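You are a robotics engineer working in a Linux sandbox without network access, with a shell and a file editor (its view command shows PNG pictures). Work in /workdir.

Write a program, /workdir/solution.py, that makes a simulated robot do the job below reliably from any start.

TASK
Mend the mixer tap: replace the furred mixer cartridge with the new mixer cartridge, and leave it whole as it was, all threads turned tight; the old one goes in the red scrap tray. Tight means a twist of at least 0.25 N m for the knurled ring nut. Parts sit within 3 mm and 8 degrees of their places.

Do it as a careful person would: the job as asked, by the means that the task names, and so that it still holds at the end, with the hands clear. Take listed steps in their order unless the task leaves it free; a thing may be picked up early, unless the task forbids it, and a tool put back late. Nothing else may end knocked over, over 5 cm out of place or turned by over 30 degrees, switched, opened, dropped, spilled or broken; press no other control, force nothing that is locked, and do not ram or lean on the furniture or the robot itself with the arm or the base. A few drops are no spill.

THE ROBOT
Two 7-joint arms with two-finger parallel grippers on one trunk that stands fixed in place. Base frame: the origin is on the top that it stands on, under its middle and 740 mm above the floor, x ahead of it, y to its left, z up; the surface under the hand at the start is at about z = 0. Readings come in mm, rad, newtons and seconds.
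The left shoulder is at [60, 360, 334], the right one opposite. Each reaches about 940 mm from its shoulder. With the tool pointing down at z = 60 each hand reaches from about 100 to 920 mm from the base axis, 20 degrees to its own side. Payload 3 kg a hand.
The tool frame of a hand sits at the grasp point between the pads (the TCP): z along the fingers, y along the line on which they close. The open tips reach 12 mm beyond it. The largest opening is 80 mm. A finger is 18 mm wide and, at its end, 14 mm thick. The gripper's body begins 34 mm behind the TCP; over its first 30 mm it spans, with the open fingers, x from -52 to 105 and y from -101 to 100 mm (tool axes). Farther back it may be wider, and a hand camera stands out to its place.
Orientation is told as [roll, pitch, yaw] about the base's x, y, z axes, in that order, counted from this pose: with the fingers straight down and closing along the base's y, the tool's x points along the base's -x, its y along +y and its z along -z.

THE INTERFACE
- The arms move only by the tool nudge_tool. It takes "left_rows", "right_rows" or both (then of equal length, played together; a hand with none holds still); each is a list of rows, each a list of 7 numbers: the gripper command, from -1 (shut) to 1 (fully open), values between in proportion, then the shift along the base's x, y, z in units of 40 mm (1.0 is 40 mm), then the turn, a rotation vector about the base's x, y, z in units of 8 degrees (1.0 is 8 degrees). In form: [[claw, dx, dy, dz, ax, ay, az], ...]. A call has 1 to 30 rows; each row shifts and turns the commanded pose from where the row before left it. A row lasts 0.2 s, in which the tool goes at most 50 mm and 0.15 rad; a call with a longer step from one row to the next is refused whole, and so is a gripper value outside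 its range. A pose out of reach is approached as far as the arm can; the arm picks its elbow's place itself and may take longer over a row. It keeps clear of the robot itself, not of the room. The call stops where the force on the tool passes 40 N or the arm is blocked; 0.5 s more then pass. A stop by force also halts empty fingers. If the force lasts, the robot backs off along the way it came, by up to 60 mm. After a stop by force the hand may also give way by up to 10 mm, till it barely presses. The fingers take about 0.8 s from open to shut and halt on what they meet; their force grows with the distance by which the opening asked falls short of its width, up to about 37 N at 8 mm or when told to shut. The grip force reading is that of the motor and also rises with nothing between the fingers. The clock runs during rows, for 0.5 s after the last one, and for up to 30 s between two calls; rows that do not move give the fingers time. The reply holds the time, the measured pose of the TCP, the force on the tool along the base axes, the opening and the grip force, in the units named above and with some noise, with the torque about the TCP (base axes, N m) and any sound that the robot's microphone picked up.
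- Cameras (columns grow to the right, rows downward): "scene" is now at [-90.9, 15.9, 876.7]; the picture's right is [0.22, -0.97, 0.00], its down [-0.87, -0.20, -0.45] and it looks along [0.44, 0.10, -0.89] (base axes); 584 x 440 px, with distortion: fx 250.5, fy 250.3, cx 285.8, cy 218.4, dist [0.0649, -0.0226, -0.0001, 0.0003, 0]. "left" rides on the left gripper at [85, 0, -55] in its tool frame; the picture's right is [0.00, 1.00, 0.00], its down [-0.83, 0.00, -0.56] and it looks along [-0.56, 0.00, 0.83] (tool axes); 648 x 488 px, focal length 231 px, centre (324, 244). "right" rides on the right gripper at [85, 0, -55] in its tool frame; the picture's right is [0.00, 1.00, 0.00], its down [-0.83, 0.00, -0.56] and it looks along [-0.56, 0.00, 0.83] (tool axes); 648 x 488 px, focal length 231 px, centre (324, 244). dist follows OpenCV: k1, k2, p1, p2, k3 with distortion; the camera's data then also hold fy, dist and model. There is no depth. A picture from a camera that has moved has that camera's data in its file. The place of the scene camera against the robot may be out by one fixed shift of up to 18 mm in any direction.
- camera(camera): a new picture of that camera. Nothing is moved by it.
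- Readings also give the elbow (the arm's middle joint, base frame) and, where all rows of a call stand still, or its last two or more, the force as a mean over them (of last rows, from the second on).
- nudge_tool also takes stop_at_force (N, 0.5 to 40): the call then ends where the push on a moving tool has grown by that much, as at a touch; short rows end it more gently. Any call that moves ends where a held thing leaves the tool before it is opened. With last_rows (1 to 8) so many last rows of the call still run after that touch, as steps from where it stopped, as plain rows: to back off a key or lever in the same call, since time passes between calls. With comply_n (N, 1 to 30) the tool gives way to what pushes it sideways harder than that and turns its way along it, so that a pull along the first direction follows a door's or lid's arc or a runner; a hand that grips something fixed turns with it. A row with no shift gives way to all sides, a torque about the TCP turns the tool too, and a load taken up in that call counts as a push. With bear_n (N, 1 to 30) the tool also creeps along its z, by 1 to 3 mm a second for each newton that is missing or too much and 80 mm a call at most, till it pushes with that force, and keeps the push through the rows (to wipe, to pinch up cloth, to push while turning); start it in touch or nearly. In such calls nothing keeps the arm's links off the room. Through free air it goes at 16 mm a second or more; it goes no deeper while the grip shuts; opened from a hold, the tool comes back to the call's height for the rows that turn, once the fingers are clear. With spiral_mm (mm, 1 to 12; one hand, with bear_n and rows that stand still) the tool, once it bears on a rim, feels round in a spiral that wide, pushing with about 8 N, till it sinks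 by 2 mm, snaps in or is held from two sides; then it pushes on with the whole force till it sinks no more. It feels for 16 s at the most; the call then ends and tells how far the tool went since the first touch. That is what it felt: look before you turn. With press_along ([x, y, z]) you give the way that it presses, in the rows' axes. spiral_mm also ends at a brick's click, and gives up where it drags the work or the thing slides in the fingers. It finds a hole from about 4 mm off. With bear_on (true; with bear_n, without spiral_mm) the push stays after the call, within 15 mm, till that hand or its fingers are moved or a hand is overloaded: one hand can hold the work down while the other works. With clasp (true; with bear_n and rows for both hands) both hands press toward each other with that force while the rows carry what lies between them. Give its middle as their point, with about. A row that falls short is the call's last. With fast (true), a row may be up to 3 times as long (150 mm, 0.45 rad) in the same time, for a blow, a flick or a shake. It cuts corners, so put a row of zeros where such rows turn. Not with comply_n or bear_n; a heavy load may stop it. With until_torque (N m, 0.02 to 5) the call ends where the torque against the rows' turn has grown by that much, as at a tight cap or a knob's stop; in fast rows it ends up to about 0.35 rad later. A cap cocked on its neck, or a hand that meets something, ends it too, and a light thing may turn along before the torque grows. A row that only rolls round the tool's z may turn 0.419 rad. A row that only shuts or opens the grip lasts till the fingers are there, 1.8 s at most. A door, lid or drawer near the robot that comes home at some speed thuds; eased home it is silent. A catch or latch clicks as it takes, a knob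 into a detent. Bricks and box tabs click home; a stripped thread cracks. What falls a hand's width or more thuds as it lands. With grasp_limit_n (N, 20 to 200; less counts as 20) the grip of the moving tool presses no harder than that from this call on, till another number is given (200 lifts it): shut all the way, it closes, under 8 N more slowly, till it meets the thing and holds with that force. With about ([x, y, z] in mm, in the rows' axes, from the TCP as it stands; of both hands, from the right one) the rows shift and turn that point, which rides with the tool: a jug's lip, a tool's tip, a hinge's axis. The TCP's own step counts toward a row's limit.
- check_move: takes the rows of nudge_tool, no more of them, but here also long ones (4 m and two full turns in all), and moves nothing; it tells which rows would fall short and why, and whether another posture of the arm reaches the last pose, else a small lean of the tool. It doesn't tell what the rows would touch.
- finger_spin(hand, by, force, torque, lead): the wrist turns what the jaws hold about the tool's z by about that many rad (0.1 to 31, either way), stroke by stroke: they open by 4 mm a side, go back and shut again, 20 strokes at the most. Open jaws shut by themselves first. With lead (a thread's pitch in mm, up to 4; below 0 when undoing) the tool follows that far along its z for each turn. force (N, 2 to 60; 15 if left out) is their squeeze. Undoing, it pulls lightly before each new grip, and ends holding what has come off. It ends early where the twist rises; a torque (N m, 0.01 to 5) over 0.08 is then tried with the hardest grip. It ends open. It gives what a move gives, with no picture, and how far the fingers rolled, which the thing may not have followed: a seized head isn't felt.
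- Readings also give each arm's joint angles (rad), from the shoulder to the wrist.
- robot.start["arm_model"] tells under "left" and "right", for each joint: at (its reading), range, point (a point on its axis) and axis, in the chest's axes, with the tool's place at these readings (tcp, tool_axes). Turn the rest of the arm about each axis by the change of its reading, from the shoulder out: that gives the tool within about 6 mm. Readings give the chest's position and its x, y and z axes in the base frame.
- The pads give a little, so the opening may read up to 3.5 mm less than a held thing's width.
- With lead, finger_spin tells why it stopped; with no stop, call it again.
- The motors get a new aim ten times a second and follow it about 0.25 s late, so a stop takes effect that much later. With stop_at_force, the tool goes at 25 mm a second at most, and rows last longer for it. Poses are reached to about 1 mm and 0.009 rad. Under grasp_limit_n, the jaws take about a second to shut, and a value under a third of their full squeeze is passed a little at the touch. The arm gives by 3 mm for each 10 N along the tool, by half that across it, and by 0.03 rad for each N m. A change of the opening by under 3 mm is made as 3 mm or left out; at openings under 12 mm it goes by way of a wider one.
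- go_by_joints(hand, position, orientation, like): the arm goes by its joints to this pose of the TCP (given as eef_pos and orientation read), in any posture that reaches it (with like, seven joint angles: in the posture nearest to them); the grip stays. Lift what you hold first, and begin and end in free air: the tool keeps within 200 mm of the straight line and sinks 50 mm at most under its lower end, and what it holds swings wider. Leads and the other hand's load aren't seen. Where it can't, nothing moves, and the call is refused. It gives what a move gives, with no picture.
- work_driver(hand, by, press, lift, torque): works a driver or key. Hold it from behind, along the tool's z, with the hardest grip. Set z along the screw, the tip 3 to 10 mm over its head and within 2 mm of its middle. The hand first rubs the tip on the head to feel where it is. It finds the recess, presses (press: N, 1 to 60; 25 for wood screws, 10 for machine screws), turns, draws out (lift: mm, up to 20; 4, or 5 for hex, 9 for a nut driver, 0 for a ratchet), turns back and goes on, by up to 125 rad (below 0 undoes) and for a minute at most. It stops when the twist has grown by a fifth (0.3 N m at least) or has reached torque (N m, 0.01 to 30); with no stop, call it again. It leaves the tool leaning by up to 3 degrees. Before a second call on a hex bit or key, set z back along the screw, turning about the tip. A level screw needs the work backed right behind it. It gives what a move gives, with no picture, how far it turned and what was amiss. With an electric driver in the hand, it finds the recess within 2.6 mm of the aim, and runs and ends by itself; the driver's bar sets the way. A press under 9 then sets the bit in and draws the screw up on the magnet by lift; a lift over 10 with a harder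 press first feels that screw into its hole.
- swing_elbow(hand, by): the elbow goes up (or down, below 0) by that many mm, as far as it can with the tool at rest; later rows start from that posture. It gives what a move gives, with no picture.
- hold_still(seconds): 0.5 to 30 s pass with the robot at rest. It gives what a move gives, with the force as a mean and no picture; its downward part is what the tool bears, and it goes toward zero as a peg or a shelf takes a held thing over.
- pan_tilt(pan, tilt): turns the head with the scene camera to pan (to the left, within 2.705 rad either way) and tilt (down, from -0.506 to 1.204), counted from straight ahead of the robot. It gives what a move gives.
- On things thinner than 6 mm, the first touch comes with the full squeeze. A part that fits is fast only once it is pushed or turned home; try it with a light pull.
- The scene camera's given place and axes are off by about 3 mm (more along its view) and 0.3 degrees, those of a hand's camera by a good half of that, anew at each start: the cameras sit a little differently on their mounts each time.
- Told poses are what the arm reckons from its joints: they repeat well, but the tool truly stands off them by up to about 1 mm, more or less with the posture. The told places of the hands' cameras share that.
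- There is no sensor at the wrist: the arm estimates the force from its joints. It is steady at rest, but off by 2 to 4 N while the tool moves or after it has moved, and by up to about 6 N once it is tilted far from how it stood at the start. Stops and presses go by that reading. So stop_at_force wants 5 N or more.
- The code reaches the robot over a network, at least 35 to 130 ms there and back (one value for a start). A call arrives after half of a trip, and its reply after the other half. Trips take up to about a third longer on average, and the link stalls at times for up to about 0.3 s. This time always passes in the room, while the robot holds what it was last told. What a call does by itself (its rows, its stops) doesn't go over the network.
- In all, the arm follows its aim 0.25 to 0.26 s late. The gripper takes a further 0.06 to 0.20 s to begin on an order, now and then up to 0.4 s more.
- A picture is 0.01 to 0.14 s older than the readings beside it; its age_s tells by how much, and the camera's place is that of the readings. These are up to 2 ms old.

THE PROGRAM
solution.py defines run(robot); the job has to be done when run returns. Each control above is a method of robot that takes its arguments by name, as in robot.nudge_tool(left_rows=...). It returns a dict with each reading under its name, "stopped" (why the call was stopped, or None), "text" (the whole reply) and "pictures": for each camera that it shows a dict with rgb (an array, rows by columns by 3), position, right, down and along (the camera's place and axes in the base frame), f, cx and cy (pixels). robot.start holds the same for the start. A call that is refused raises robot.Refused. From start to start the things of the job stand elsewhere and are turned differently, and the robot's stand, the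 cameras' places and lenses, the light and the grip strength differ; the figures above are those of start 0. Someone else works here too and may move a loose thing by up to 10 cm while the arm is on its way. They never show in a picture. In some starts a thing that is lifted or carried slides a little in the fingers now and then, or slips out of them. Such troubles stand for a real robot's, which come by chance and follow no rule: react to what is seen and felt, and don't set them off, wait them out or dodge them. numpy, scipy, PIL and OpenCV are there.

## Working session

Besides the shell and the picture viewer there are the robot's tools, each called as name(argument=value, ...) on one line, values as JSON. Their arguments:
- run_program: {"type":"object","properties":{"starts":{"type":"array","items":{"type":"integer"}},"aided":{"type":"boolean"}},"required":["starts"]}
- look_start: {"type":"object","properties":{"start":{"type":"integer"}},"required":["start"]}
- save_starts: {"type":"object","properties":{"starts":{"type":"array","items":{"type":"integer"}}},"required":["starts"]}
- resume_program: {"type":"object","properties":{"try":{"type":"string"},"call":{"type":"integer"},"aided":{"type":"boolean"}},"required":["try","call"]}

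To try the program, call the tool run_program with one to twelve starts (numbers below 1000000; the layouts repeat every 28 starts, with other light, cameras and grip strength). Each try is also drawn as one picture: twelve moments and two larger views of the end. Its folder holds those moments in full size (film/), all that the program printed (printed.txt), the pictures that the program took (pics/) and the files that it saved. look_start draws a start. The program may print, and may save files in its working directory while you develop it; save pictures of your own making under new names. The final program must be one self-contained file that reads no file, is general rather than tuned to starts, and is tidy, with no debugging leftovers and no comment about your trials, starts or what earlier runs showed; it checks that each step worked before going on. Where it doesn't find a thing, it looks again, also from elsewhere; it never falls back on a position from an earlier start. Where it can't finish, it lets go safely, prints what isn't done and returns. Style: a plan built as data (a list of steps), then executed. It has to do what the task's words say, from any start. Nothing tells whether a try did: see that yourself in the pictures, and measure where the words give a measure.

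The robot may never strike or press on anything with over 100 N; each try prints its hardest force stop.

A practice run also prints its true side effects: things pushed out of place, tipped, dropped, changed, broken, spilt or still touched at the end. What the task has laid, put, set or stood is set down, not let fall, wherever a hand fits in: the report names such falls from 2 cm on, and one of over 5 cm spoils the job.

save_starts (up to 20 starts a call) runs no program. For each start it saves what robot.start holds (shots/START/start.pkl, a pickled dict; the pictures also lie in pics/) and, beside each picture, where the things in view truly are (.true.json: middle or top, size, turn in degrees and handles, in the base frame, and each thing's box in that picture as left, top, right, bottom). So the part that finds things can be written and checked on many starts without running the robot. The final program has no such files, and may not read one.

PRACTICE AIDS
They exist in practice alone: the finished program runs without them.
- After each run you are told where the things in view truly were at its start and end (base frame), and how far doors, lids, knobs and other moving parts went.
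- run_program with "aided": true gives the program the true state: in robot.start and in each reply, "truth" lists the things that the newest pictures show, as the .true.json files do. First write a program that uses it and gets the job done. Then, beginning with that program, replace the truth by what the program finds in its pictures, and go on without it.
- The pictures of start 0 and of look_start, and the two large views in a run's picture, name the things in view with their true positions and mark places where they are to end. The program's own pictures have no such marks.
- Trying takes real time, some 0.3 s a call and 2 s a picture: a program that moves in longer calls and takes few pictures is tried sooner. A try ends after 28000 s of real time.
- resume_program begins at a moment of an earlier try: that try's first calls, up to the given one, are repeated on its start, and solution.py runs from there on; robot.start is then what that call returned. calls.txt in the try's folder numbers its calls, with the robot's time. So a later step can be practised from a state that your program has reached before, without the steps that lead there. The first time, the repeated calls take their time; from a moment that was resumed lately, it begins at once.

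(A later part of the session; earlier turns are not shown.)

```bash
cd /workdir; cat src/c_rig.py src/d_bench.py
```

```text
# --------------------------------------------------------------------------------- motion

ROBOT_MARGIN, ROOM_MARGIN, NARROW_MARGIN, TRAVEL_MARGIN = 4.0, 15.0, 1.0, 20.0
CLUTTER_HEIGHT, UNSEEN_HEIGHT = 45.0, 420.0
SWEEP_STEP = 8 * DEG
SMALL_STEP = (1.5, 1.5, 1.5, DEG, DEG, DEG)  # below this the joints stick and then overshoot


@dataclass
class Stance:
    """A way to come straight down to a thing: the grasp and the postures from there upward."""
    hand: str
    hold: np.ndarray
    rise: float
    line: np.ndarray
    merit: float
    blocks: list  # what has to be kept clear of on that line
    load: np.ndarray
    margin: float


class Rig:
    """The robot's readings and moves, and the places of the things that it has to avoid."""

    def __init__(self, robot):
        self.robot, self.reading = robot, robot.start
        self.opening = {hand: 80.0 for hand in HANDS}
        self.at = {}
        self.astray = {}  # parts that have to be looked for, and where they were last
        self.held = self.holder = self.in_hand = self.held_width = None
        self.aim, self.missed = None, []  # the tool pose last aimed at, and those that failed

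    def call(self, control, **arguments):
        """Make a move; tell why it was stopped, if it was."""
        self.reading = getattr(self.robot, control)(**arguments)
        if self.held and self.width(self.holder) < self.held_width - 5:
            name, self.held = self.held, None
            self.astray[name] = self.tool(self.holder) @ self.in_hand
            raise Failure(f'the {name} has left the fingers')
        return self.reading['stopped']

    def tool(self, hand):
        result = pose(*self.reading[hand + '_eef_pos'])
        turn = Rotation.from_euler('xyz', self.reading[hand + '_orientation'])
        result[:3, :3] = turn.as_matrix() @ ZERO_ORIENTATION
        return result

    def joints(self, hand):
        return np.array(self.reading[hand + '_joint angles'], float)

    def force(self, hand):
        return np.array(self.reading[hand + '_contact_force'], float)

    def twist(self, hand):
        return self.reading[hand + '_moment'][2]

    def width(self, hand):
        return self.reading[hand + '_grip_width']

    def rows(self, hand, step, pace):
        step = np.r_[step, np.zeros(6 - len(step))]
        count = max(np.linalg.norm(step[:3]) / pace, np.linalg.norm(step[3:]) / 0.14)
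        count = int(count) + 1
        row = np.r_[self.opening[hand] / 40 - 1, step[:3] / 40, step[3:] / (8 * DEG)]
        row[1:] /= count
        return [row.tolist()] * count

    def step(self, hand, step, pace=20.0, **options):
        """Shift and turn the tool's aim, by `pace` mm a row at most."""
        rows = self.rows(hand, step, pace)
        for first in range(0, len(rows), 30):
            stopped = self.call('nudge_tool', **{hand + '_rows': rows[first:first + 30]}, **options)
            if stopped:
                return stopped
        return None

    def push_on(self, hand, step, pace=20.0):
        """Make a step that nothing should stop."""
        if self.step(hand, step, pace):
            raise Failure(f'the {hand} arm was stopped: {self.reading["stopped"]}')

    def move(self, hand, target, within=2.0):
        """Go straight to a pose in free air, correcting what the arm falls short."""
        for _ in range(4):
            error = difference(self.tool(hand), target)
            if np.linalg.norm(error * (1, 1, 0.5, 60, 60, 20)) < within:
                return
            self.push_on(hand, error * np.where(np.abs(error) < SMALL_STEP, 0.6, 1))
        if np.linalg.norm(difference(self.tool(hand), target)[:3]) > within + 3:
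            raise Failure(f'the {hand} hand does not get where it should')

    def feel(self, hand, height, force=7.0):
        """Go straight up or down to a height, or till a touch; tell how far short the tool is."""
        for _ in range(4):
            before = self.tool(hand)[2, 3]
            stopped = self.step(hand, (0, 0, height - before), 4, stop_at_force=force)
            if not stopped or abs(self.tool(hand)[2, 3] - before) < 0.7:
                break
        return abs(height - self.tool(hand)[2, 3])

    def grip(self, hand, opening):
        self.opening[hand] = float(np.clip(opening, 0, 80))
        if self.step(hand, np.zeros(3)):
            self.step(hand, np.zeros(3))

    def blocks(self, ignore=()):
        return ROOM + [item for name, place in self.at.items() if name not in ignore
                       for item in placed(place, THINGS[name].blocks)]

    def load(self, hand, opening=None):
        """Balls that cover the fingers and what they hold, in the tool's frame."""
        half = (self.width(hand) if opening is None else opening) / 2
        balls = [(0, side * (half + out), z, radius) for side in (1, -1)
                 for out, z, radius in ((7, 1, 10), (22, -20, 16))]
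        if self.held and hand == self.holder:
            cover = np.array(THINGS[self.held].balls)
            balls += list(np.c_[carry(self.in_hand, cover[:, :3]), cover[:, 3]])
        return np.array(balls, float)

    @staticmethod
    def slack(hand, joints, blocks, load, other_joints=None, margin=ROOM_MARGIN):
        """How much more room than they need the postures have; the load needs no margin."""
        centres, radii = arm_balls(hand, joints, load)
        links = len(radii) - len(load)
        height = (centres[..., 2] - radii)[:, SHOULDER_BALLS:links].min(1)
        room = block_gap(blocks, centres, radii + margin * (np.arange(len(radii)) < links))
        return np.min([robot_gap(hand, centres, radii, other_joints) - ROBOT_MARGIN, room, height - 8], 0)

    def best_rest(self, hand, line):
        """The rest posture of the other arm that leaves this arm most room, and that room."""
        idle = self.joints(OTHER[hand])
        choices = np.vstack([idle, REST_POSTURES])
        centres, radii = arm_balls(hand, line)
        gaps = ball_gap(centres.reshape(1, -1, 3), np.tile(radii, len(line)),
                        *arm_balls(OTHER[hand], choices)) - ARM_BERTH - ROBOT_MARGIN
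        effort = np.abs(choices - idle).max(1)
        best = np.argmax(np.minimum(gaps, 45) - 5 * effort - 8 * (effort > 0))
        return choices[best], gaps[best]

    def stances(self, place, options, rise, ignore=(), opening=80.0, keep=5, margin=ROOM_MARGIN):
        """Stances at a place, best first, from options (hand, grasp, bonus)."""
        def merit(hand, joints, slack):
            effort = 2 * np.abs(joints - self.joints(hand)).max(1)
            return np.minimum(slack, 35) + 2 * np.minimum(slack - 16, 0) - awkwardness(joints) - effort

        blocks, ranked, found = self.blocks(ignore), [], []
        loads = {hand: self.load(hand, opening) for hand in HANDS}
        for hand, hold, bonus in options:
            joints = postures(hand, place @ hold)
            if not len(joints):
                continue
            bonus -= 40 * sum(alike(missed, place @ hold) for missed in self.missed)
            joints = joints[np.argsort(awkwardness(joints))[:120:3]]
            slack = self.slack(hand, joints, blocks, loads[hand], None, margin)
            merits, unused = merit(hand, joints, slack) + bonus, slack > 0
            for k in np.argsort(-merits):
                if unused[k]:
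                    ranked.append((merits[k], bonus, hand, hold, joints[k]))
                    unused &= np.abs(joints - joints[k]).max(1) > 0.7
        for best, bonus, hand, hold, joints in sorted(ranked, key=lambda item: -item[0])[:12 * keep]:
            if sum(stance.merit > best - 3 for stance in found) >= keep:
                break
            line = follow(hand, joints, (0, 0, rise, 0, 0, 0), 4)
            if alike(tool_pose(hand, line[-1]), raised(place @ hold, rise), 1) and joint_room(line).min() > 0.08:
                slack = np.minimum(self.slack(hand, line, blocks, loads[hand], None, margin),
                                   self.best_rest(hand, line)[1])
                if slack.min() > 0:
                    worth = merit(hand, line, slack).min() + bonus
                    found.append(Stance(hand, hold, rise, line, worth, blocks, loads[hand], margin))
        return sorted(found, key=lambda stance: -stance.merit)[:keep]

    def sweep(self, hand, joints, limit, ignore=(), other_joints=None):
        """How far the hand can turn about the upright each way, and the postures on the way."""
        blocks, ends, passed = self.blocks(ignore), [], [joints[None]]
        for sign in (-1, 1):
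            count = int(limit / SWEEP_STEP + 0.01)
            way = follow(hand, joints, (0, 0, 0, 0, 0, sign * count * SWEEP_STEP), count)[1:]
            free = ((self.slack(hand, way, blocks, self.load(hand), other_joints) > 0)
                    & (joint_room(way) > 0.12))
            count = np.cumprod(free).sum()
            ends.append(sign * count * SWEEP_STEP)
            passed.append(way[:count])
        return ends, np.concatenate(passed)

    def leeway(self, hand, goal):
        """A function that tells what room postures have to spare on the way to a goal.

        Near both ends it asks for no more room than these have.
        """
        start, idle = self.joints(hand), self.joints(OTHER[hand])
        floor = block((0, 0, 0), (2000, 2000, CLUTTER_HEIGHT if self.at else UNSEEN_HEIGHT))
        blocks, load = self.blocks(), self.load(hand) + (0, 0, 0, 8)

        def spare(joints):
            centres, radii = arm_balls(hand, joints, load)
            height = block_gap([floor], centres[:, INNER_BALLS:], radii[INNER_BALLS:]) - ROOM_MARGIN
            return np.c_[self.slack(hand, joints, blocks, load, idle), height] - TRAVEL_MARGIN

        ends = np.array([start, goal])
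        lack, wrists = np.maximum(0, 4 - spare(ends)), link_frames(hand, ends)[1][:, 5:]

        def eased(joints):
            away = np.linalg.norm(link_frames(hand, joints)[1][:, None, 5:] - wrists, axis=-1).max(-1)
            return (spare(joints) + (lack * ramp(-away, -260, -100)[..., None]).max(1)).min(1)

        return eased

    def leads_down(self, stance, joints):
        """Whether the tool can go down from a posture at the top of a stance."""
        line = follow(stance.hand, joints, (0, 0, -stance.rise, 0, 0, 0), 4)
        slack = self.slack(stance.hand, line, stance.blocks, stance.load, self.joints(OTHER[stance.hand]),
                           stance.margin)
        return slack.min() > 0 and awkwardness(line).max() < awkwardness(stance.line).max() + 22

    def straight_way(self, stance):
        """A level and a sloping step that carry the tool to the top of a stance, or none."""
        hand, goal = stance.hand, stance.line[-1]
        leeway, direct = self.leeway(hand, goal), difference(self.tool(hand), tool_pose(hand, goal))
        angle = np.linalg.norm(direct[3:])
        other_way = np.r_[direct[:3], direct[3:] * (1 - 2 * np.pi / max(angle, 1.0))]
        for share, whole in product((0, 0.5, 1), (direct, other_way)[:1 + (angle > 1)]):
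            level = share * whole * (1, 1, 0, 1, 1, 1)
            legs = [leg for leg in (level, whole - level)[::-1 if whole[2] > 0 else 1] if leg.any()]
            way = self.joints(hand)[None]
            for leg in legs:
                way = np.vstack([way, follow(hand, way[-1], leg, len(self.rows(hand, leg, 25)))[1:]])
            if (np.abs(np.diff(way, axis=0)).max(initial=0) < 0.4 and joint_room(way).min() > 0.08
                    and leeway(way).min() > 0 and self.leads_down(stance, way[-1])):
                return legs
        return []

    def glide(self, hand, start, end):
        """Go by the joints between two postures, in pieces along which the tool runs straight.

        Tells whether the arm has kept to the postures asked for.
        """
        line = np.linspace(start, end, 11)
        way = link_frames(hand, line)[1][:, -1]
        if (np.linalg.norm(way - np.linspace(way[0], way[-1], 11), axis=1).max() > 110
                or way[:, 2].min() < min(way[0, 2], way[-1, 2]) - 30):
            middle = line[3 + np.minimum(np.abs(line[3:8, 1]), 0.15).argmax()]
            return self.glide(hand, start, middle) and self.glide(hand, middle, end)
        target = tool_pose(hand, end)
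        angles = Rotation.from_matrix(target[:3, :3] @ ZERO_ORIENTATION).as_euler('xyz')
        if self.call('go_by_joints', hand=hand, position=target[:3, 3].tolist(),
                     orientation=angles.tolist(), like=end.tolist()):
            raise Failure(f'the {hand} arm was stopped on its way: {self.reading["stopped"]}')
        return np.abs(self.joints(hand) - end).max() < 0.3

    def travel(self, hand, goal):
        """Bring an arm to a posture round all obstacles; tell whether there was a way."""
        banned = []
        for _ in range(8):
            off = np.diff(link_frames(hand, [self.joints(hand), goal])[1], axis=0)
            if np.abs(off).max() < 25 and abs(self.joints(hand)[6] - goal[6]) < 0.3:
                return True
            route = find_path(hand, self.joints(hand), goal, self.leeway(hand, goal), banned)
            if route is None:
                return False
            for leg in zip(route, route[1:]):
                try:
                    if not self.glide(hand, *leg):
                        break
                except self.robot.Refused:
                    banned.append(leg)
                    break
        return False

    def rest(self, hand):
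        return self.travel(hand, rest_posture(110 * DEG))

    def make_way(self, hand, line):
        """Move the other arm out of the way of this arm's postures, if it is in it."""
        other = OTHER[hand]
        rest = self.best_rest(hand, line)[0]
        return self.travel(other, rest) or self.rest(hand) and self.travel(other, rest)

    def reach(self, stance):
        """Bring an arm to the top of a stance, gently if it carries a part; tell whether it got there."""
        hand, goal = stance.hand, stance.line[-1]
        legs = self.straight_way(stance) if self.held and hand == self.holder else []
        for leg in legs:
            self.push_on(hand, leg)
        if legs and alike(self.tool(hand), tool_pose(hand, goal)) and self.leads_down(stance, self.joints(hand)):
            return True
        return self.travel(hand, goal) or self.rest(OTHER[hand]) and self.travel(hand, goal)

    def allows(self, hand, step):
        """Whether the robot would make a step in full."""
        rows = self.rows(hand, step, 40)
        return 'short' not in self.robot.check_move(**{hand + '_rows': rows})['text']

    def get_to(self, stance, place):
        """Go to the top of a stance; tell whether the tool is there and can go down."""
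        hand, self.aim = stance.hand, place @ stance.hold
        if self.make_way(hand, stance.line) and self.reach(stance):
            self.move(hand, raised(self.aim, stance.rise))
            if self.allows(hand, (0, 0, -stance.rise)):
                return True
        self.missed.append(self.aim)
        return False

    def approach(self, stances, place):
        """Go to the top of the first stance that can be reached, and return it."""
        for stance in stances:
            if self.get_to(stance, place):
                return stance
        raise Failure('no arm can get there')


# ---------------------------------------------------------------------- keeping track of things

CELL = 10.0
CELLS = np.stack(np.meshgrid(np.arange(-500, 900, CELL), np.arange(-750, 750, CELL), 0,
                             indexing='ij'), -1)[:, :, 0]
WHITE_SHELL = np.array([(60.0, y, z) for y in (-360, 360) for z in range(120, 321, 40)])
LOOKOUTS = [('right', pose(620, -150, 480)), ('left', pose(620, 150, 480)),
            ('right', pose(380, -100, 480, np.pi)), ('left', pose(380, 100, 480, np.pi)),
            ('right', pose(250, -100, 520, -0.5)), ('left', pose(250, 100, 520, 0.5))]
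LEAST_LIKENESS, LEAST_FIT = 0.66, 0.35
CAMERA, CAMERA_AXIS = np.array([85.0, 0, -55]), np.array([-0.56, 0, 0.83])  # in the tool's frame
MOUNT_PLAY = (2, 2, 2, 0.004, 0.004, 0.004)


class Bench(Rig):
    """The rig with its cameras: where things are, and which parts are on the tap."""

    def __init__(self, robot):
        super().__init__(robot)
        self.mounts = {camera: np.eye(4) for camera in ('scene', *HANDS)}
        self.mounted, self.lug_seen = [], False
        self.table_top = self.bare = self.scene = None

    def look(self, camera):
        picture = self.robot.camera(camera=camera)['pictures'][camera]
        arms = [block(centre, (0, 0, 0), 0.85 * radius) for hand in HANDS if hand != camera
                for centres, radii in [arm_balls(hand, self.joints(hand))]
                for centre, radius in zip(centres[0], radii)]
        return View(picture, self.mounts[camera], arms, WHITE_SHELL if camera == 'scene' else None)

    def overview(self):
        """A picture from the head with both arms out of the way."""
        for hand in HANDS + HANDS:
            self.rest(hand)
        self.call('pan_tilt', pan=0.0, tilt=1.204)
        return self.look('scene')

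    def lookouts(self):
        """Pictures from the hands, one place high over the table after the other."""
        for hand, place in LOOKOUTS:
            options = [(hand, grasp(0, side * DEG), -abs(side) / 2) for side in (0, -30, 30)]
            try:
                self.approach(self.stances(place, options, 20), place)
            except Failure:
                continue
            yield self.look(hand)

    def map_table(self, view):
        """Note the table top's outline and how far its bare part reaches round each cell."""
        bare = (view.has('table', CELLS) > 0.5) & view.in_sight(CELLS, view.arms)
        bare = cv2.morphologyEx(bare.astype(np.uint8), cv2.MORPH_CLOSE, np.ones((2, 2)))
        bare = cv2.morphologyEx(bare, cv2.MORPH_OPEN, np.ones((5, 5)))
        patches = cv2.connectedComponents(bare)[1]
        bare &= np.isin(patches, patches[np.linalg.norm(CELLS, axis=-1) < 650])
        if not bare.any():
            raise Failure('the table is not to be seen')
        outline = cv2.convexHull(cv2.findNonZero(bare))
        self.table_top = cv2.dilate(cv2.fillConvexPoly(np.zeros_like(bare), outline, 1), np.ones((9, 9)))
        self.bare = cv2.distanceTransform(bare, cv2.DIST_L2, 5) * CELL

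    @staticmethod
    def cells(table, points):
        index = np.rint((points[:, :2] - CELLS[0, 0, :2]) / CELL).astype(int)
        return table[tuple(np.clip(index, 0, np.array(table.shape) - 1).T)]

    def spot(self, name, view):
        """Look for a thing all over the table; tell whether it was found."""
        thing = THINGS[name]
        place, score = search([view], thing, pose(200, 0, 4 * isinstance(thing, Part)), 640,
                              0 if isinstance(thing, Part) else thing.period / 2,
                              allowed=lambda points: self.cells(self.table_top, points) > 0)
        if score > LEAST_LIKENESS:
            self.put_at(name, place)
        return score > LEAST_LIKENESS

    def gauge_head(self):
        """Correct what the head camera has told by how far it was out about the tap's plate."""
        view, told = self.scene
        shift = pose(*(self.at['tap'] @ pose(10) - told.get('tap', pose(1e3)) @ pose(10))[:2, 3])
        if apart(shift, pose()) < 30:
            self.mounts['scene'] = np.linalg.inv(view.told) @ shift @ view.frame
            view.frame = shift @ view.frame
            self.map_table(view)
            self.at.update({name: shift @ place for name, place in told.items() if name != 'tap'})

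    def put_at(self, name, place):
        """Note a thing's pose; the tap takes its parts along."""
        if name == 'tap':
            for part in self.mounted:
                self.at[part] = place @ np.linalg.inv(self.at['tap']) @ self.at[part]
        self.at[name] = place

    def sight(self, name, views, extent=130):
        """Measure a thing anew from a hand's pictures; tell how far it was from where it should be.

        A fallen part is left alone: one picture does not tell how it lies.
        """
        if name in self.astray:
            return 0.0
        thing, believed = THINGS[name], self.at[name]
        starts, reaches = [believed], (7, 4, 2, 1.5)
        if extent:
            sweep = np.pi / 4 if name == 'tap' else thing.period / 2
            place = search(views, thing, believed, extent, sweep, edges=not thing.colour)[0]
            starts.append(place)
            reaches = (16,) * bool(thing.colour) + reaches
        if name == 'lever':
            starts += [turned(starts[-1], turn * DEG) for turn in (-4, 4)]
        freedom = (5, 5, 0, 0, 0, 0.15 * (thing.period > 0))
        place, quality = best_fit(views, thing.edges, starts, freedom, reaches, thing.colour)
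        if quality < LEAST_FIT:
            if extent:
                self.astray[name] = believed
            raise Failure(f'the {name} is not to be seen')
        self.put_at(name, place)
        moved = max(apart(place, believed), 30 * abs(difference(believed, place)[5]))
        if name == 'new cartridge' and self.lug_seen and moved > 10:
            self.lug_seen = False
            raise Failure(f'the {name} has been moved')
        return moved

    def sight_held(self, view):
        """Measure how the held part sits in the fingers; it may have slid down or sagged."""
        part, tool, lever = THINGS[self.held], self.tool(self.holder), self.held == 'lever'
        starts = [raised(tool @ self.in_hand, -slide) @ pose(heading=turn * DEG)
                  for slide in (0, 4, 8, 12) for turn in (0, -4, 4)[:1 + 2 * lever]]
        freedom = (1.5, 1.5, 3, 0.04 * lever, 0.04 * lever, 0.08 * (self.held in ON_STEM))
        place, quality = best_fit([view], part.edges, starts, freedom, (6, 4, 2, 1.5))
        if quality > LEAST_FIT:
            self.in_hand = np.linalg.inv(tool) @ place

    def sight_stem(self, view):
        """Measure how the cartridge's stem is turned in the tap."""
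        name = self.mounted[0]
        place, _, quality = fit_edges([view], np.concatenate(STEM_EDGES), self.at[name],
                                      (1, 1, 1, 0, 0, 0.08), (3, 2, 1.5))
        if quality > LEAST_FIT:
            self.at[name] = self.at[name] @ pose(
                heading=heading_of(place) - heading_of(self.at[name]))

    def look_round(self, hand, limit=56 * DEG):
        """Pictures with the hand turned about the upright as far as it goes, either way."""
        start = self.tool(hand)
        ends = self.sweep(hand, self.joints(hand), limit, (), self.joints(OTHER[hand]))[0]
        views = []
        for angle in (*ends, 0):
            self.move(hand, turned(start, angle))
            views.append(self.look(hand))
        return views

    def view_from(self, place, worth):
        """Take a picture of a place with a hand's camera, from a point of which `worth` thinks well."""
        options = []
        for azimuth, (out, up), aside, lean in product(
                np.arange(12) * 30 * DEG, ((100, 190), (160, 180)), (0, -40, 40), (0, -25, 25)):
            eye, hold = out * unit(azimuth) + (0, 0, up), grasp(0, azimuth + aside * DEG, lean * DEG)
            hold[:3, 3] = eye - hold[:3, :3] @ CAMERA
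            aim = hold[:3, :3] @ CAMERA_AXIS @ ((0, 0, 30) - eye) / np.linalg.norm(eye - (0, 0, 30))
            if aim > 0.88 and hold[2, 3] > 110 and (bonus := worth(eye)) > 0:
                options += [(hand, hold, bonus + 100 * (aim - 1) - abs(lean) / 2) for hand in HANDS]
        return self.look(self.approach(self.stances(place, options, 10), place).hand)

    def find_lug(self):
        """Look at the new cartridge from several sides, and turn its pose so the lug is in front."""
        if self.lug_seen:
            return
        name, views, signs = 'new cartridge', [], np.full(4, np.nan)
        sides = [pose(heading=quarter * np.pi / 2) for quarter in range(4)]

        def faces(side, eye, least):
            ray = carry(np.linalg.inv(side), eye) - LUG_ROOT.mean(0)
            return ray[0] > least * np.linalg.norm(ray)

        for _ in range(5):
            unsure = [side for side, sign in zip(sides, signs) if not sign < 0.25]
            views.append(self.view_from(
                self.at[name], lambda eye: 30 * sum(faces(side, eye, 0.28) for side in unsure)))
            if self.sight(name, views[-1:]) > 10:
                del views[:-1]
            for k, place in enumerate(self.at[name] @ sides):
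                seen = [view.has('no blue', carry(place, LUG_ROOT)).mean() for view in views
                        if faces(place, view.frame[:3, 3], 0.2)]
                signs[k] = np.mean(seen) if seen else np.nan
            blank = signs < 0.25
            if np.sum(signs > 0.65) == 1 or blank.sum() == 3:
                self.at[name] = self.at[name] @ sides[np.argmax(np.nan_to_num(signs, nan=0.5))]
                self.lug_seen = True
                return
        raise Failure('the lug of the new cartridge is not to be seen')
```

```bash
cd /workdir; cat src/e_fitter.py
```

```text
# ------------------------------------------------------------------------------- handling

HOVER = 215.0  # the tool's height over the tap
RISE, LIFT = 110.0, 70.0  # how far the tool goes straight up from the table, empty and laden
LEANS = (0, -15, 15, -30, 30, -45, 45)


def grasps(name, leans=LEANS):
    """The ways to take a part from above, as options for a stance."""
    part = THINGS[name]
    holds = [(part.grip_height, side, 0) for side in part.sides]
    if 'cartridge' in name and any(leans):
        holds += [(part.waist[0], side, -20) for side in range(15, 360, 30)]
    return [(hand, grasp(height + abs(lean) / 10, side * DEG, lean * DEG), bonus - abs(lean))
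            for hand in HANDS for height, side, bonus in holds for lean in leans]


def open_width(name):
    return min(80.0, THINGS[name].waist[1] + 24)


def symmetries(name):
    """The turns that leave a part as it is, as spots; best is to put it back as it was."""
    count = {'nut': 6, 'shroud': 6, 'ring': 4}.get(name, 1)
    return [(pose(heading=2 * np.pi * k / count), -25 * (k > 0)) for k in range(count)]


def at_spots(spots, hand, hold):
    """Options for a stance that bring a part, held so, to one of several spots (pose, bonus)."""
    return [(hand, spot @ hold, bonus) for spot, bonus in spots]


def on_tap(place):
    return bool(place[2, 3] > 70)


def heights_of(name, place):
    return carry(place, THINGS[name].edges[:, 0])[:, 2]


def middle_of(name, place):
    return carry(place, np.array([0, 0, THINGS[name].top / 2]))


def grounded(name, place):
    """A part's pose shifted so that it touches the table, with its middle over the origin."""
    return pose(*-middle_of(name, place)[:2], -heights_of(name, place).min()) @ place


def overturned(name):
    return pose(z=THINGS[name].top) @ twisted((0, 0, 0, np.pi, 0, 0))


class Fitter(Bench):
    """Taking parts and putting them down or on."""

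    def __init__(self, robot):
        super().__init__(robot)
        self.hand = None  # the hand that works on the tap

    def seat(self, name):
        """Where a part belongs on the tap: those with a square hole follow the stem."""
        place = self.at['tap'] @ pose(z=THINGS[name].seat)
        if name in ON_STEM:
            place[:3, :3] = spin(2, heading_of(self.at[self.mounted[0]]))
        return place

    def tap_stances(self, place, options, opening=80.0, keep=5):
        options = [option for option in options if option[0] == (self.hand or option[0])]
        rise = HOVER - (place @ options[0][1])[2, 3] if options else 0
        return self.stances(place, options, rise, ('tap', *self.mounted), opening, keep)

    def part_stances(self, name, place, options, keep=5):
        """Stances for a part at a place on the table or on the tap."""
        if on_tap(place):
            return self.tap_stances(place, options, open_width(name), keep)
        return self.stances(place, options, RISE, (name,), open_width(name), keep)

    def hover(self, name, place, stances):
        """Get over a thing and measure it, again if it has been moved; both are given as functions."""
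        for _ in range(4):
            stance = self.approach(stances(), place())
            view = self.look(stance.hand)
            if self.held:
                self.sight_held(view)
            if self.sight(name, [view]) < 20:
                return stance, view
        raise Failure(f'the {name} does not stay in place')

    def line_up(self, hand, name, target, clear):
        """Bring the tool exactly over a target, given as a function, after a last look at a thing."""
        self.move(hand, raised(target(), max(clear, self.tool(hand)[2, 3] - target()[2, 3])))
        if self.feel(hand, target()[2, 3] + clear, 9) > 3:
            raise Failure(f'something is in the way over the {name}')
        view = self.look(hand)
        if self.held:
            self.sight_held(view)
        if self.sight(name, [view], 0) > 6:
            raise Failure(f'the {name} has been moved')
        self.move(hand, raised(target(), clear), 0.4)

    def rise(self, hand, height):
        self.move(hand, raised(self.tool(hand), max(0, height - self.tool(hand)[2, 3])), 4)

    def shut_on(self, hand, name):
        self.grip(hand, 0)
        if np.abs(self.width(hand) - np.array([THINGS[name].width, THINGS[name].waist[1]])).min() > 2.5:
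            raise Failure(f'the fingers have missed the {name}')

    def hold(self, hand, name, place):
        """Note that the fingers have a part; they centre it, and square a cartridge's stem up."""
        self.held, self.holder, self.held_width = name, hand, self.width(hand)
        self.in_hand = np.linalg.inv(self.tool(hand)) @ place
        self.in_hand[1, 3] -= carry(self.in_hand, np.array([0, 0, THINGS[name].waist[0]]))[1]
        if self.held_width < 15:
            self.in_hand = self.in_hand @ pose(heading=wrap(
                np.arctan2(self.in_hand[1, 1], self.in_hand[1, 0]), np.pi / 2))
        self.at.pop(name, None)
        if name in self.mounted:
            self.mounted.remove(name)

    def let_go(self, place):
        name, self.held = self.held, None
        self.at[name] = place
        if on_tap(place):
            self.mounted.append(name)
        self.grip(self.holder, open_width(name))

    def pick_up(self, name, options):
        """Come down on a part, grip it and draw it straight up."""
        guide = 'tap' if name in self.mounted else name
        stance, _ = self.hover(guide, lambda: self.at[name], lambda: (
            self.part_stances(name, self.at[name], options)
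            or self.stances(self.at[name], options, RISE, (name,), open_width(name), margin=NARROW_MARGIN)))
        hand, low = stance.hand, self.aim[2, 3]
        self.opening[hand] = open_width(name)
        self.line_up(hand, guide, lambda: self.at[name] @ stance.hold,
                     heights_of(name, self.at[name]).max() - low + 20)
        if self.feel(hand, low, 9) > (8 if name in self.astray else 2.5):
            raise Failure(f'the fingers do not get down beside the {name}')
        self.shut_on(hand, name)
        self.hold(hand, name, self.at[name])
        away = low + (40 if guide == 'tap' else 15)
        if all(self.step(hand, (0, 0, away - self.tool(hand)[2, 3]), 4) for _ in range(2)):
            self.let_go(self.tool(hand) @ self.in_hand)
            raise Failure(f'the {name} does not come away')
        self.rise(hand, HOVER if guide == 'tap' else low + LIFT)

    def carried_to(self, spots):
        """Options for a stance that bring the held part to one of several spots."""
        return at_spots(spots, self.holder, np.linalg.inv(self.in_hand))

    def set_down(self, place):
        """Lower the held part, with the hand over its place, till it stands; let go and rise."""
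        hand, target = self.holder, place @ np.linalg.inv(self.in_hand)
        self.move(hand, raised(target, 30))
        if abs(self.feel(hand, target[2, 3] - 7) - 12) > 11:
            raise Failure(f'the {self.held} does not come to stand where it should')
        self.let_go(place)
        self.rise(hand, target[2, 3] + RISE)

    def attitude(self):
        """How the held part can be put down: on the end that is away from the hand.

        Where the hand would then lie too low, the part is tilted and left to tip on to that end.
        """
        place = end = overturned(self.held) if self.in_hand[2, 2] > 0.1 else np.eye(4)
        axis = unit(np.arctan2(*(end[:2, :3] @ self.in_hand[2, :3])[::-1]) + np.pi / 2)
        balls = np.vstack([LINK_BALLS[-1], (0, 0, -TOOL, 105)])
        for tilt in np.arange(8, 90, 4) * DEG:
            if (carry(place @ np.linalg.inv(self.in_hand), balls[:, :3])[:, 2] - balls[:, 3]).min() > 9:
                break
            place = raised(grounded(self.held, twisted((0, 0, 0, *tilt * axis)) @ end), 4)
        return place

    def free_spots(self, also):
        """Places on the bare table for the held part, best first, each with its stance."""
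        name, points = self.held, CELLS[::2, ::2].reshape(-1, 3)
        scrap = placed(self.at['scrap tray'], [column(45, 85)])
        gap = block_gap(self.blocks() + scrap, points[:, None] + (0, 0, 15), np.zeros(1))
        room = np.minimum(self.cells(self.bare, points), gap)
        cost = (np.linalg.norm(points - self.at['tap'][:3, 3], axis=1) / 12 - np.minimum(room, 75)
                + np.maximum(0, 260 - points[:, 0]) / 4)
        balls, tried, found = np.array(THINGS[name].balls), room < 45, []
        turns = [pose(heading=n * 30 * DEG) @ self.attitude() for n in range(12)]
        for k in np.argsort(cost):
            while found and found[-1][0] < cost[k] - 25:
                yield found.pop()[1:]
            if tried[k] or cost[k] > 30:
                continue
            tried |= np.linalg.norm(points - points[k], axis=1) < 45
            place = pose(*points[k])
            spots = [(spot, 0) for spot in turns if (
                self.cells(self.bare, carry(place @ spot, balls[:, :3])) > balls[:, 3] + 15).all()]
            for stance in self.stances(place, self.carried_to(spots), LIFT, (), open_width(name), 3):
                if also(place @ stance.hold @ self.in_hand):
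                    total = cost[k] - stance.merit + 15 * (not self.straight_way(stance))
                    found = sorted(found + [(total, place, stance)], key=lambda item: -item[0])
                    break

    def park(self, also=lambda place: True):
        """Stand the held part on a bare spot of the table."""
        name, hand = self.held, self.holder
        for spot, stance in islice(self.free_spots(also), 6):
            if not self.get_to(stance, spot):
                continue
            place, view = self.aim @ self.in_hand, self.look(hand)
            self.sight_held(view)
            around = carry(spot, np.concatenate([circle(r, 0, 2 * r) for r in range(3, 42, 3)]))
            seen = view.in_sight(around, placed(self.tool(hand), [
                block(ball[:3], (0, 0, 0), ball[3]) for ball in self.load(hand)]))
            if np.mean(seen & (np.abs(view.has('edges', around)) > 0.9)) < 0.03:
                self.set_down(place)
                self.astray.pop(name, None)
                if not stands(place):
                    self.astray[name] = place
                return self.sight(name, [self.look(hand)], 20)
        raise Failure(f'there is no room on the table for the {name}')

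    def fitting_grasps(self, name, goal, spots, leans):
        """The ways to take a part with which it can go to one of several spots at its goal."""
        return [(hand, hold, bonus + stance.merit / 2) for hand, hold, bonus in grasps(name, leans)
                for stance in self.part_stances(name, goal, at_spots(spots, hand, hold), 1)]

    def fetch(self, name, goal, spots):
        """Get a part into a hold in which it can go to its goal, by way of the table if need be."""
        for _ in range(4):
            if self.held and self.part_stances(name, goal, self.carried_to(spots), 1):
                return
            fitting = self.fitting_grasps(name, goal, spots, LEANS[:1])
            if not fitting or not self.held and 'cartridge' in name and not any(
                    stance.merit > 0 for stance in self.part_stances(name, self.at[name], fitting, 1)):
                fitting += self.fitting_grasps(name, goal, spots, LEANS[1:5])
            if self.held:
                self.park(lambda place: self.part_stances(name, place, fitting, 1))
            direct = self.part_stances(name, self.at[name], fitting, 1)
            self.pick_up(name, fitting if direct else grasps(name))
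        raise Failure(f'no arm can bring the {name} where it belongs')

    def press(self, hand, force):
        """Push down till the force is reached, giving way to what pushes sideways."""
        for _ in range(25):
            felt = self.force(hand)
            if felt[2] >= force:
                return
            self.step(hand, (*np.clip(0.1 * felt[:2], -0.8, 0.8), -np.clip((force - felt[2]) / 5, 0.6, 1.5)))

    def height_held(self):
        return (self.tool(self.holder) @ self.in_hand)[2, 3]

    def wriggle(self, hand):
        """Turn a part that rests on a rim to and fro, till it sinks."""
        self.press(hand, 7)
        resting = self.height_held()
        for turn in [2] * 4 + [-4] * 2 + [-2] * 4 + [4] * 2:
            self.step(hand, (0, 0, 0, 0, 0, turn * DEG))
            if self.height_held() < resting - 0.8:
                return

    def spiral(self, hand):
        """Let a part that rests on a rim feel round for the way in."""
        self.step(hand, np.zeros(3), bear_n=9, spiral_mm=3)

    def put_on(self, name, home):
        """Bring the held part over the tap, lower it on and push it down to a height."""
        part, hand, spots = THINGS[name], self.holder, symmetries(name)
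        stance, view = self.hover('tap', lambda: self.seat(name), lambda: self.part_stances(
            name, self.seat(name), self.carried_to(spots)))
        self.in_hand = self.in_hand @ max((spot.T for spot, _ in spots),
                                          key=lambda spot: np.trace(stance.hold @ self.in_hand @ spot))
        if name in ON_STEM:
            self.sight_stem(view)
        self.line_up(hand, 'tap', lambda: self.seat(name) @ np.linalg.inv(self.in_hand),
                     part.mouth - part.seat + 5)
        bottom = self.tool(hand)[2, 3] - self.height_held() + home - 3
        self.feel(hand, bottom)
        for coax in (self.wriggle, self.spiral, self.wriggle):
            if self.height_held() > home + 4:
                coax(hand)
                self.feel(hand, bottom)
        if self.height_held() < home + 6:
            self.press(hand, part.push)
        if self.height_held() > home + 3:
            raise Failure(f'the {name} does not go on')

    def check_on_tap(self, name, home):
        """Look whether a part sits on the tap at the height that it should."""
        self.rise(self.hand, HOVER - 25)
        view = self.look(self.hand)
        self.sight('tap', [view], 0)
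        seen, quality = best_fit([view], THINGS[name].edges, [raised(self.at[name], up) for up in (0, 6, 12)],
                                 (0.4, 0.4, 4, 0, 0, 0.1))
        self.rise(self.hand, HOVER)
        if quality < LEAST_FIT or abs(seen[2, 3] - home) > 3.5:
            raise Failure(f'the {name} does not sit in its place')
```

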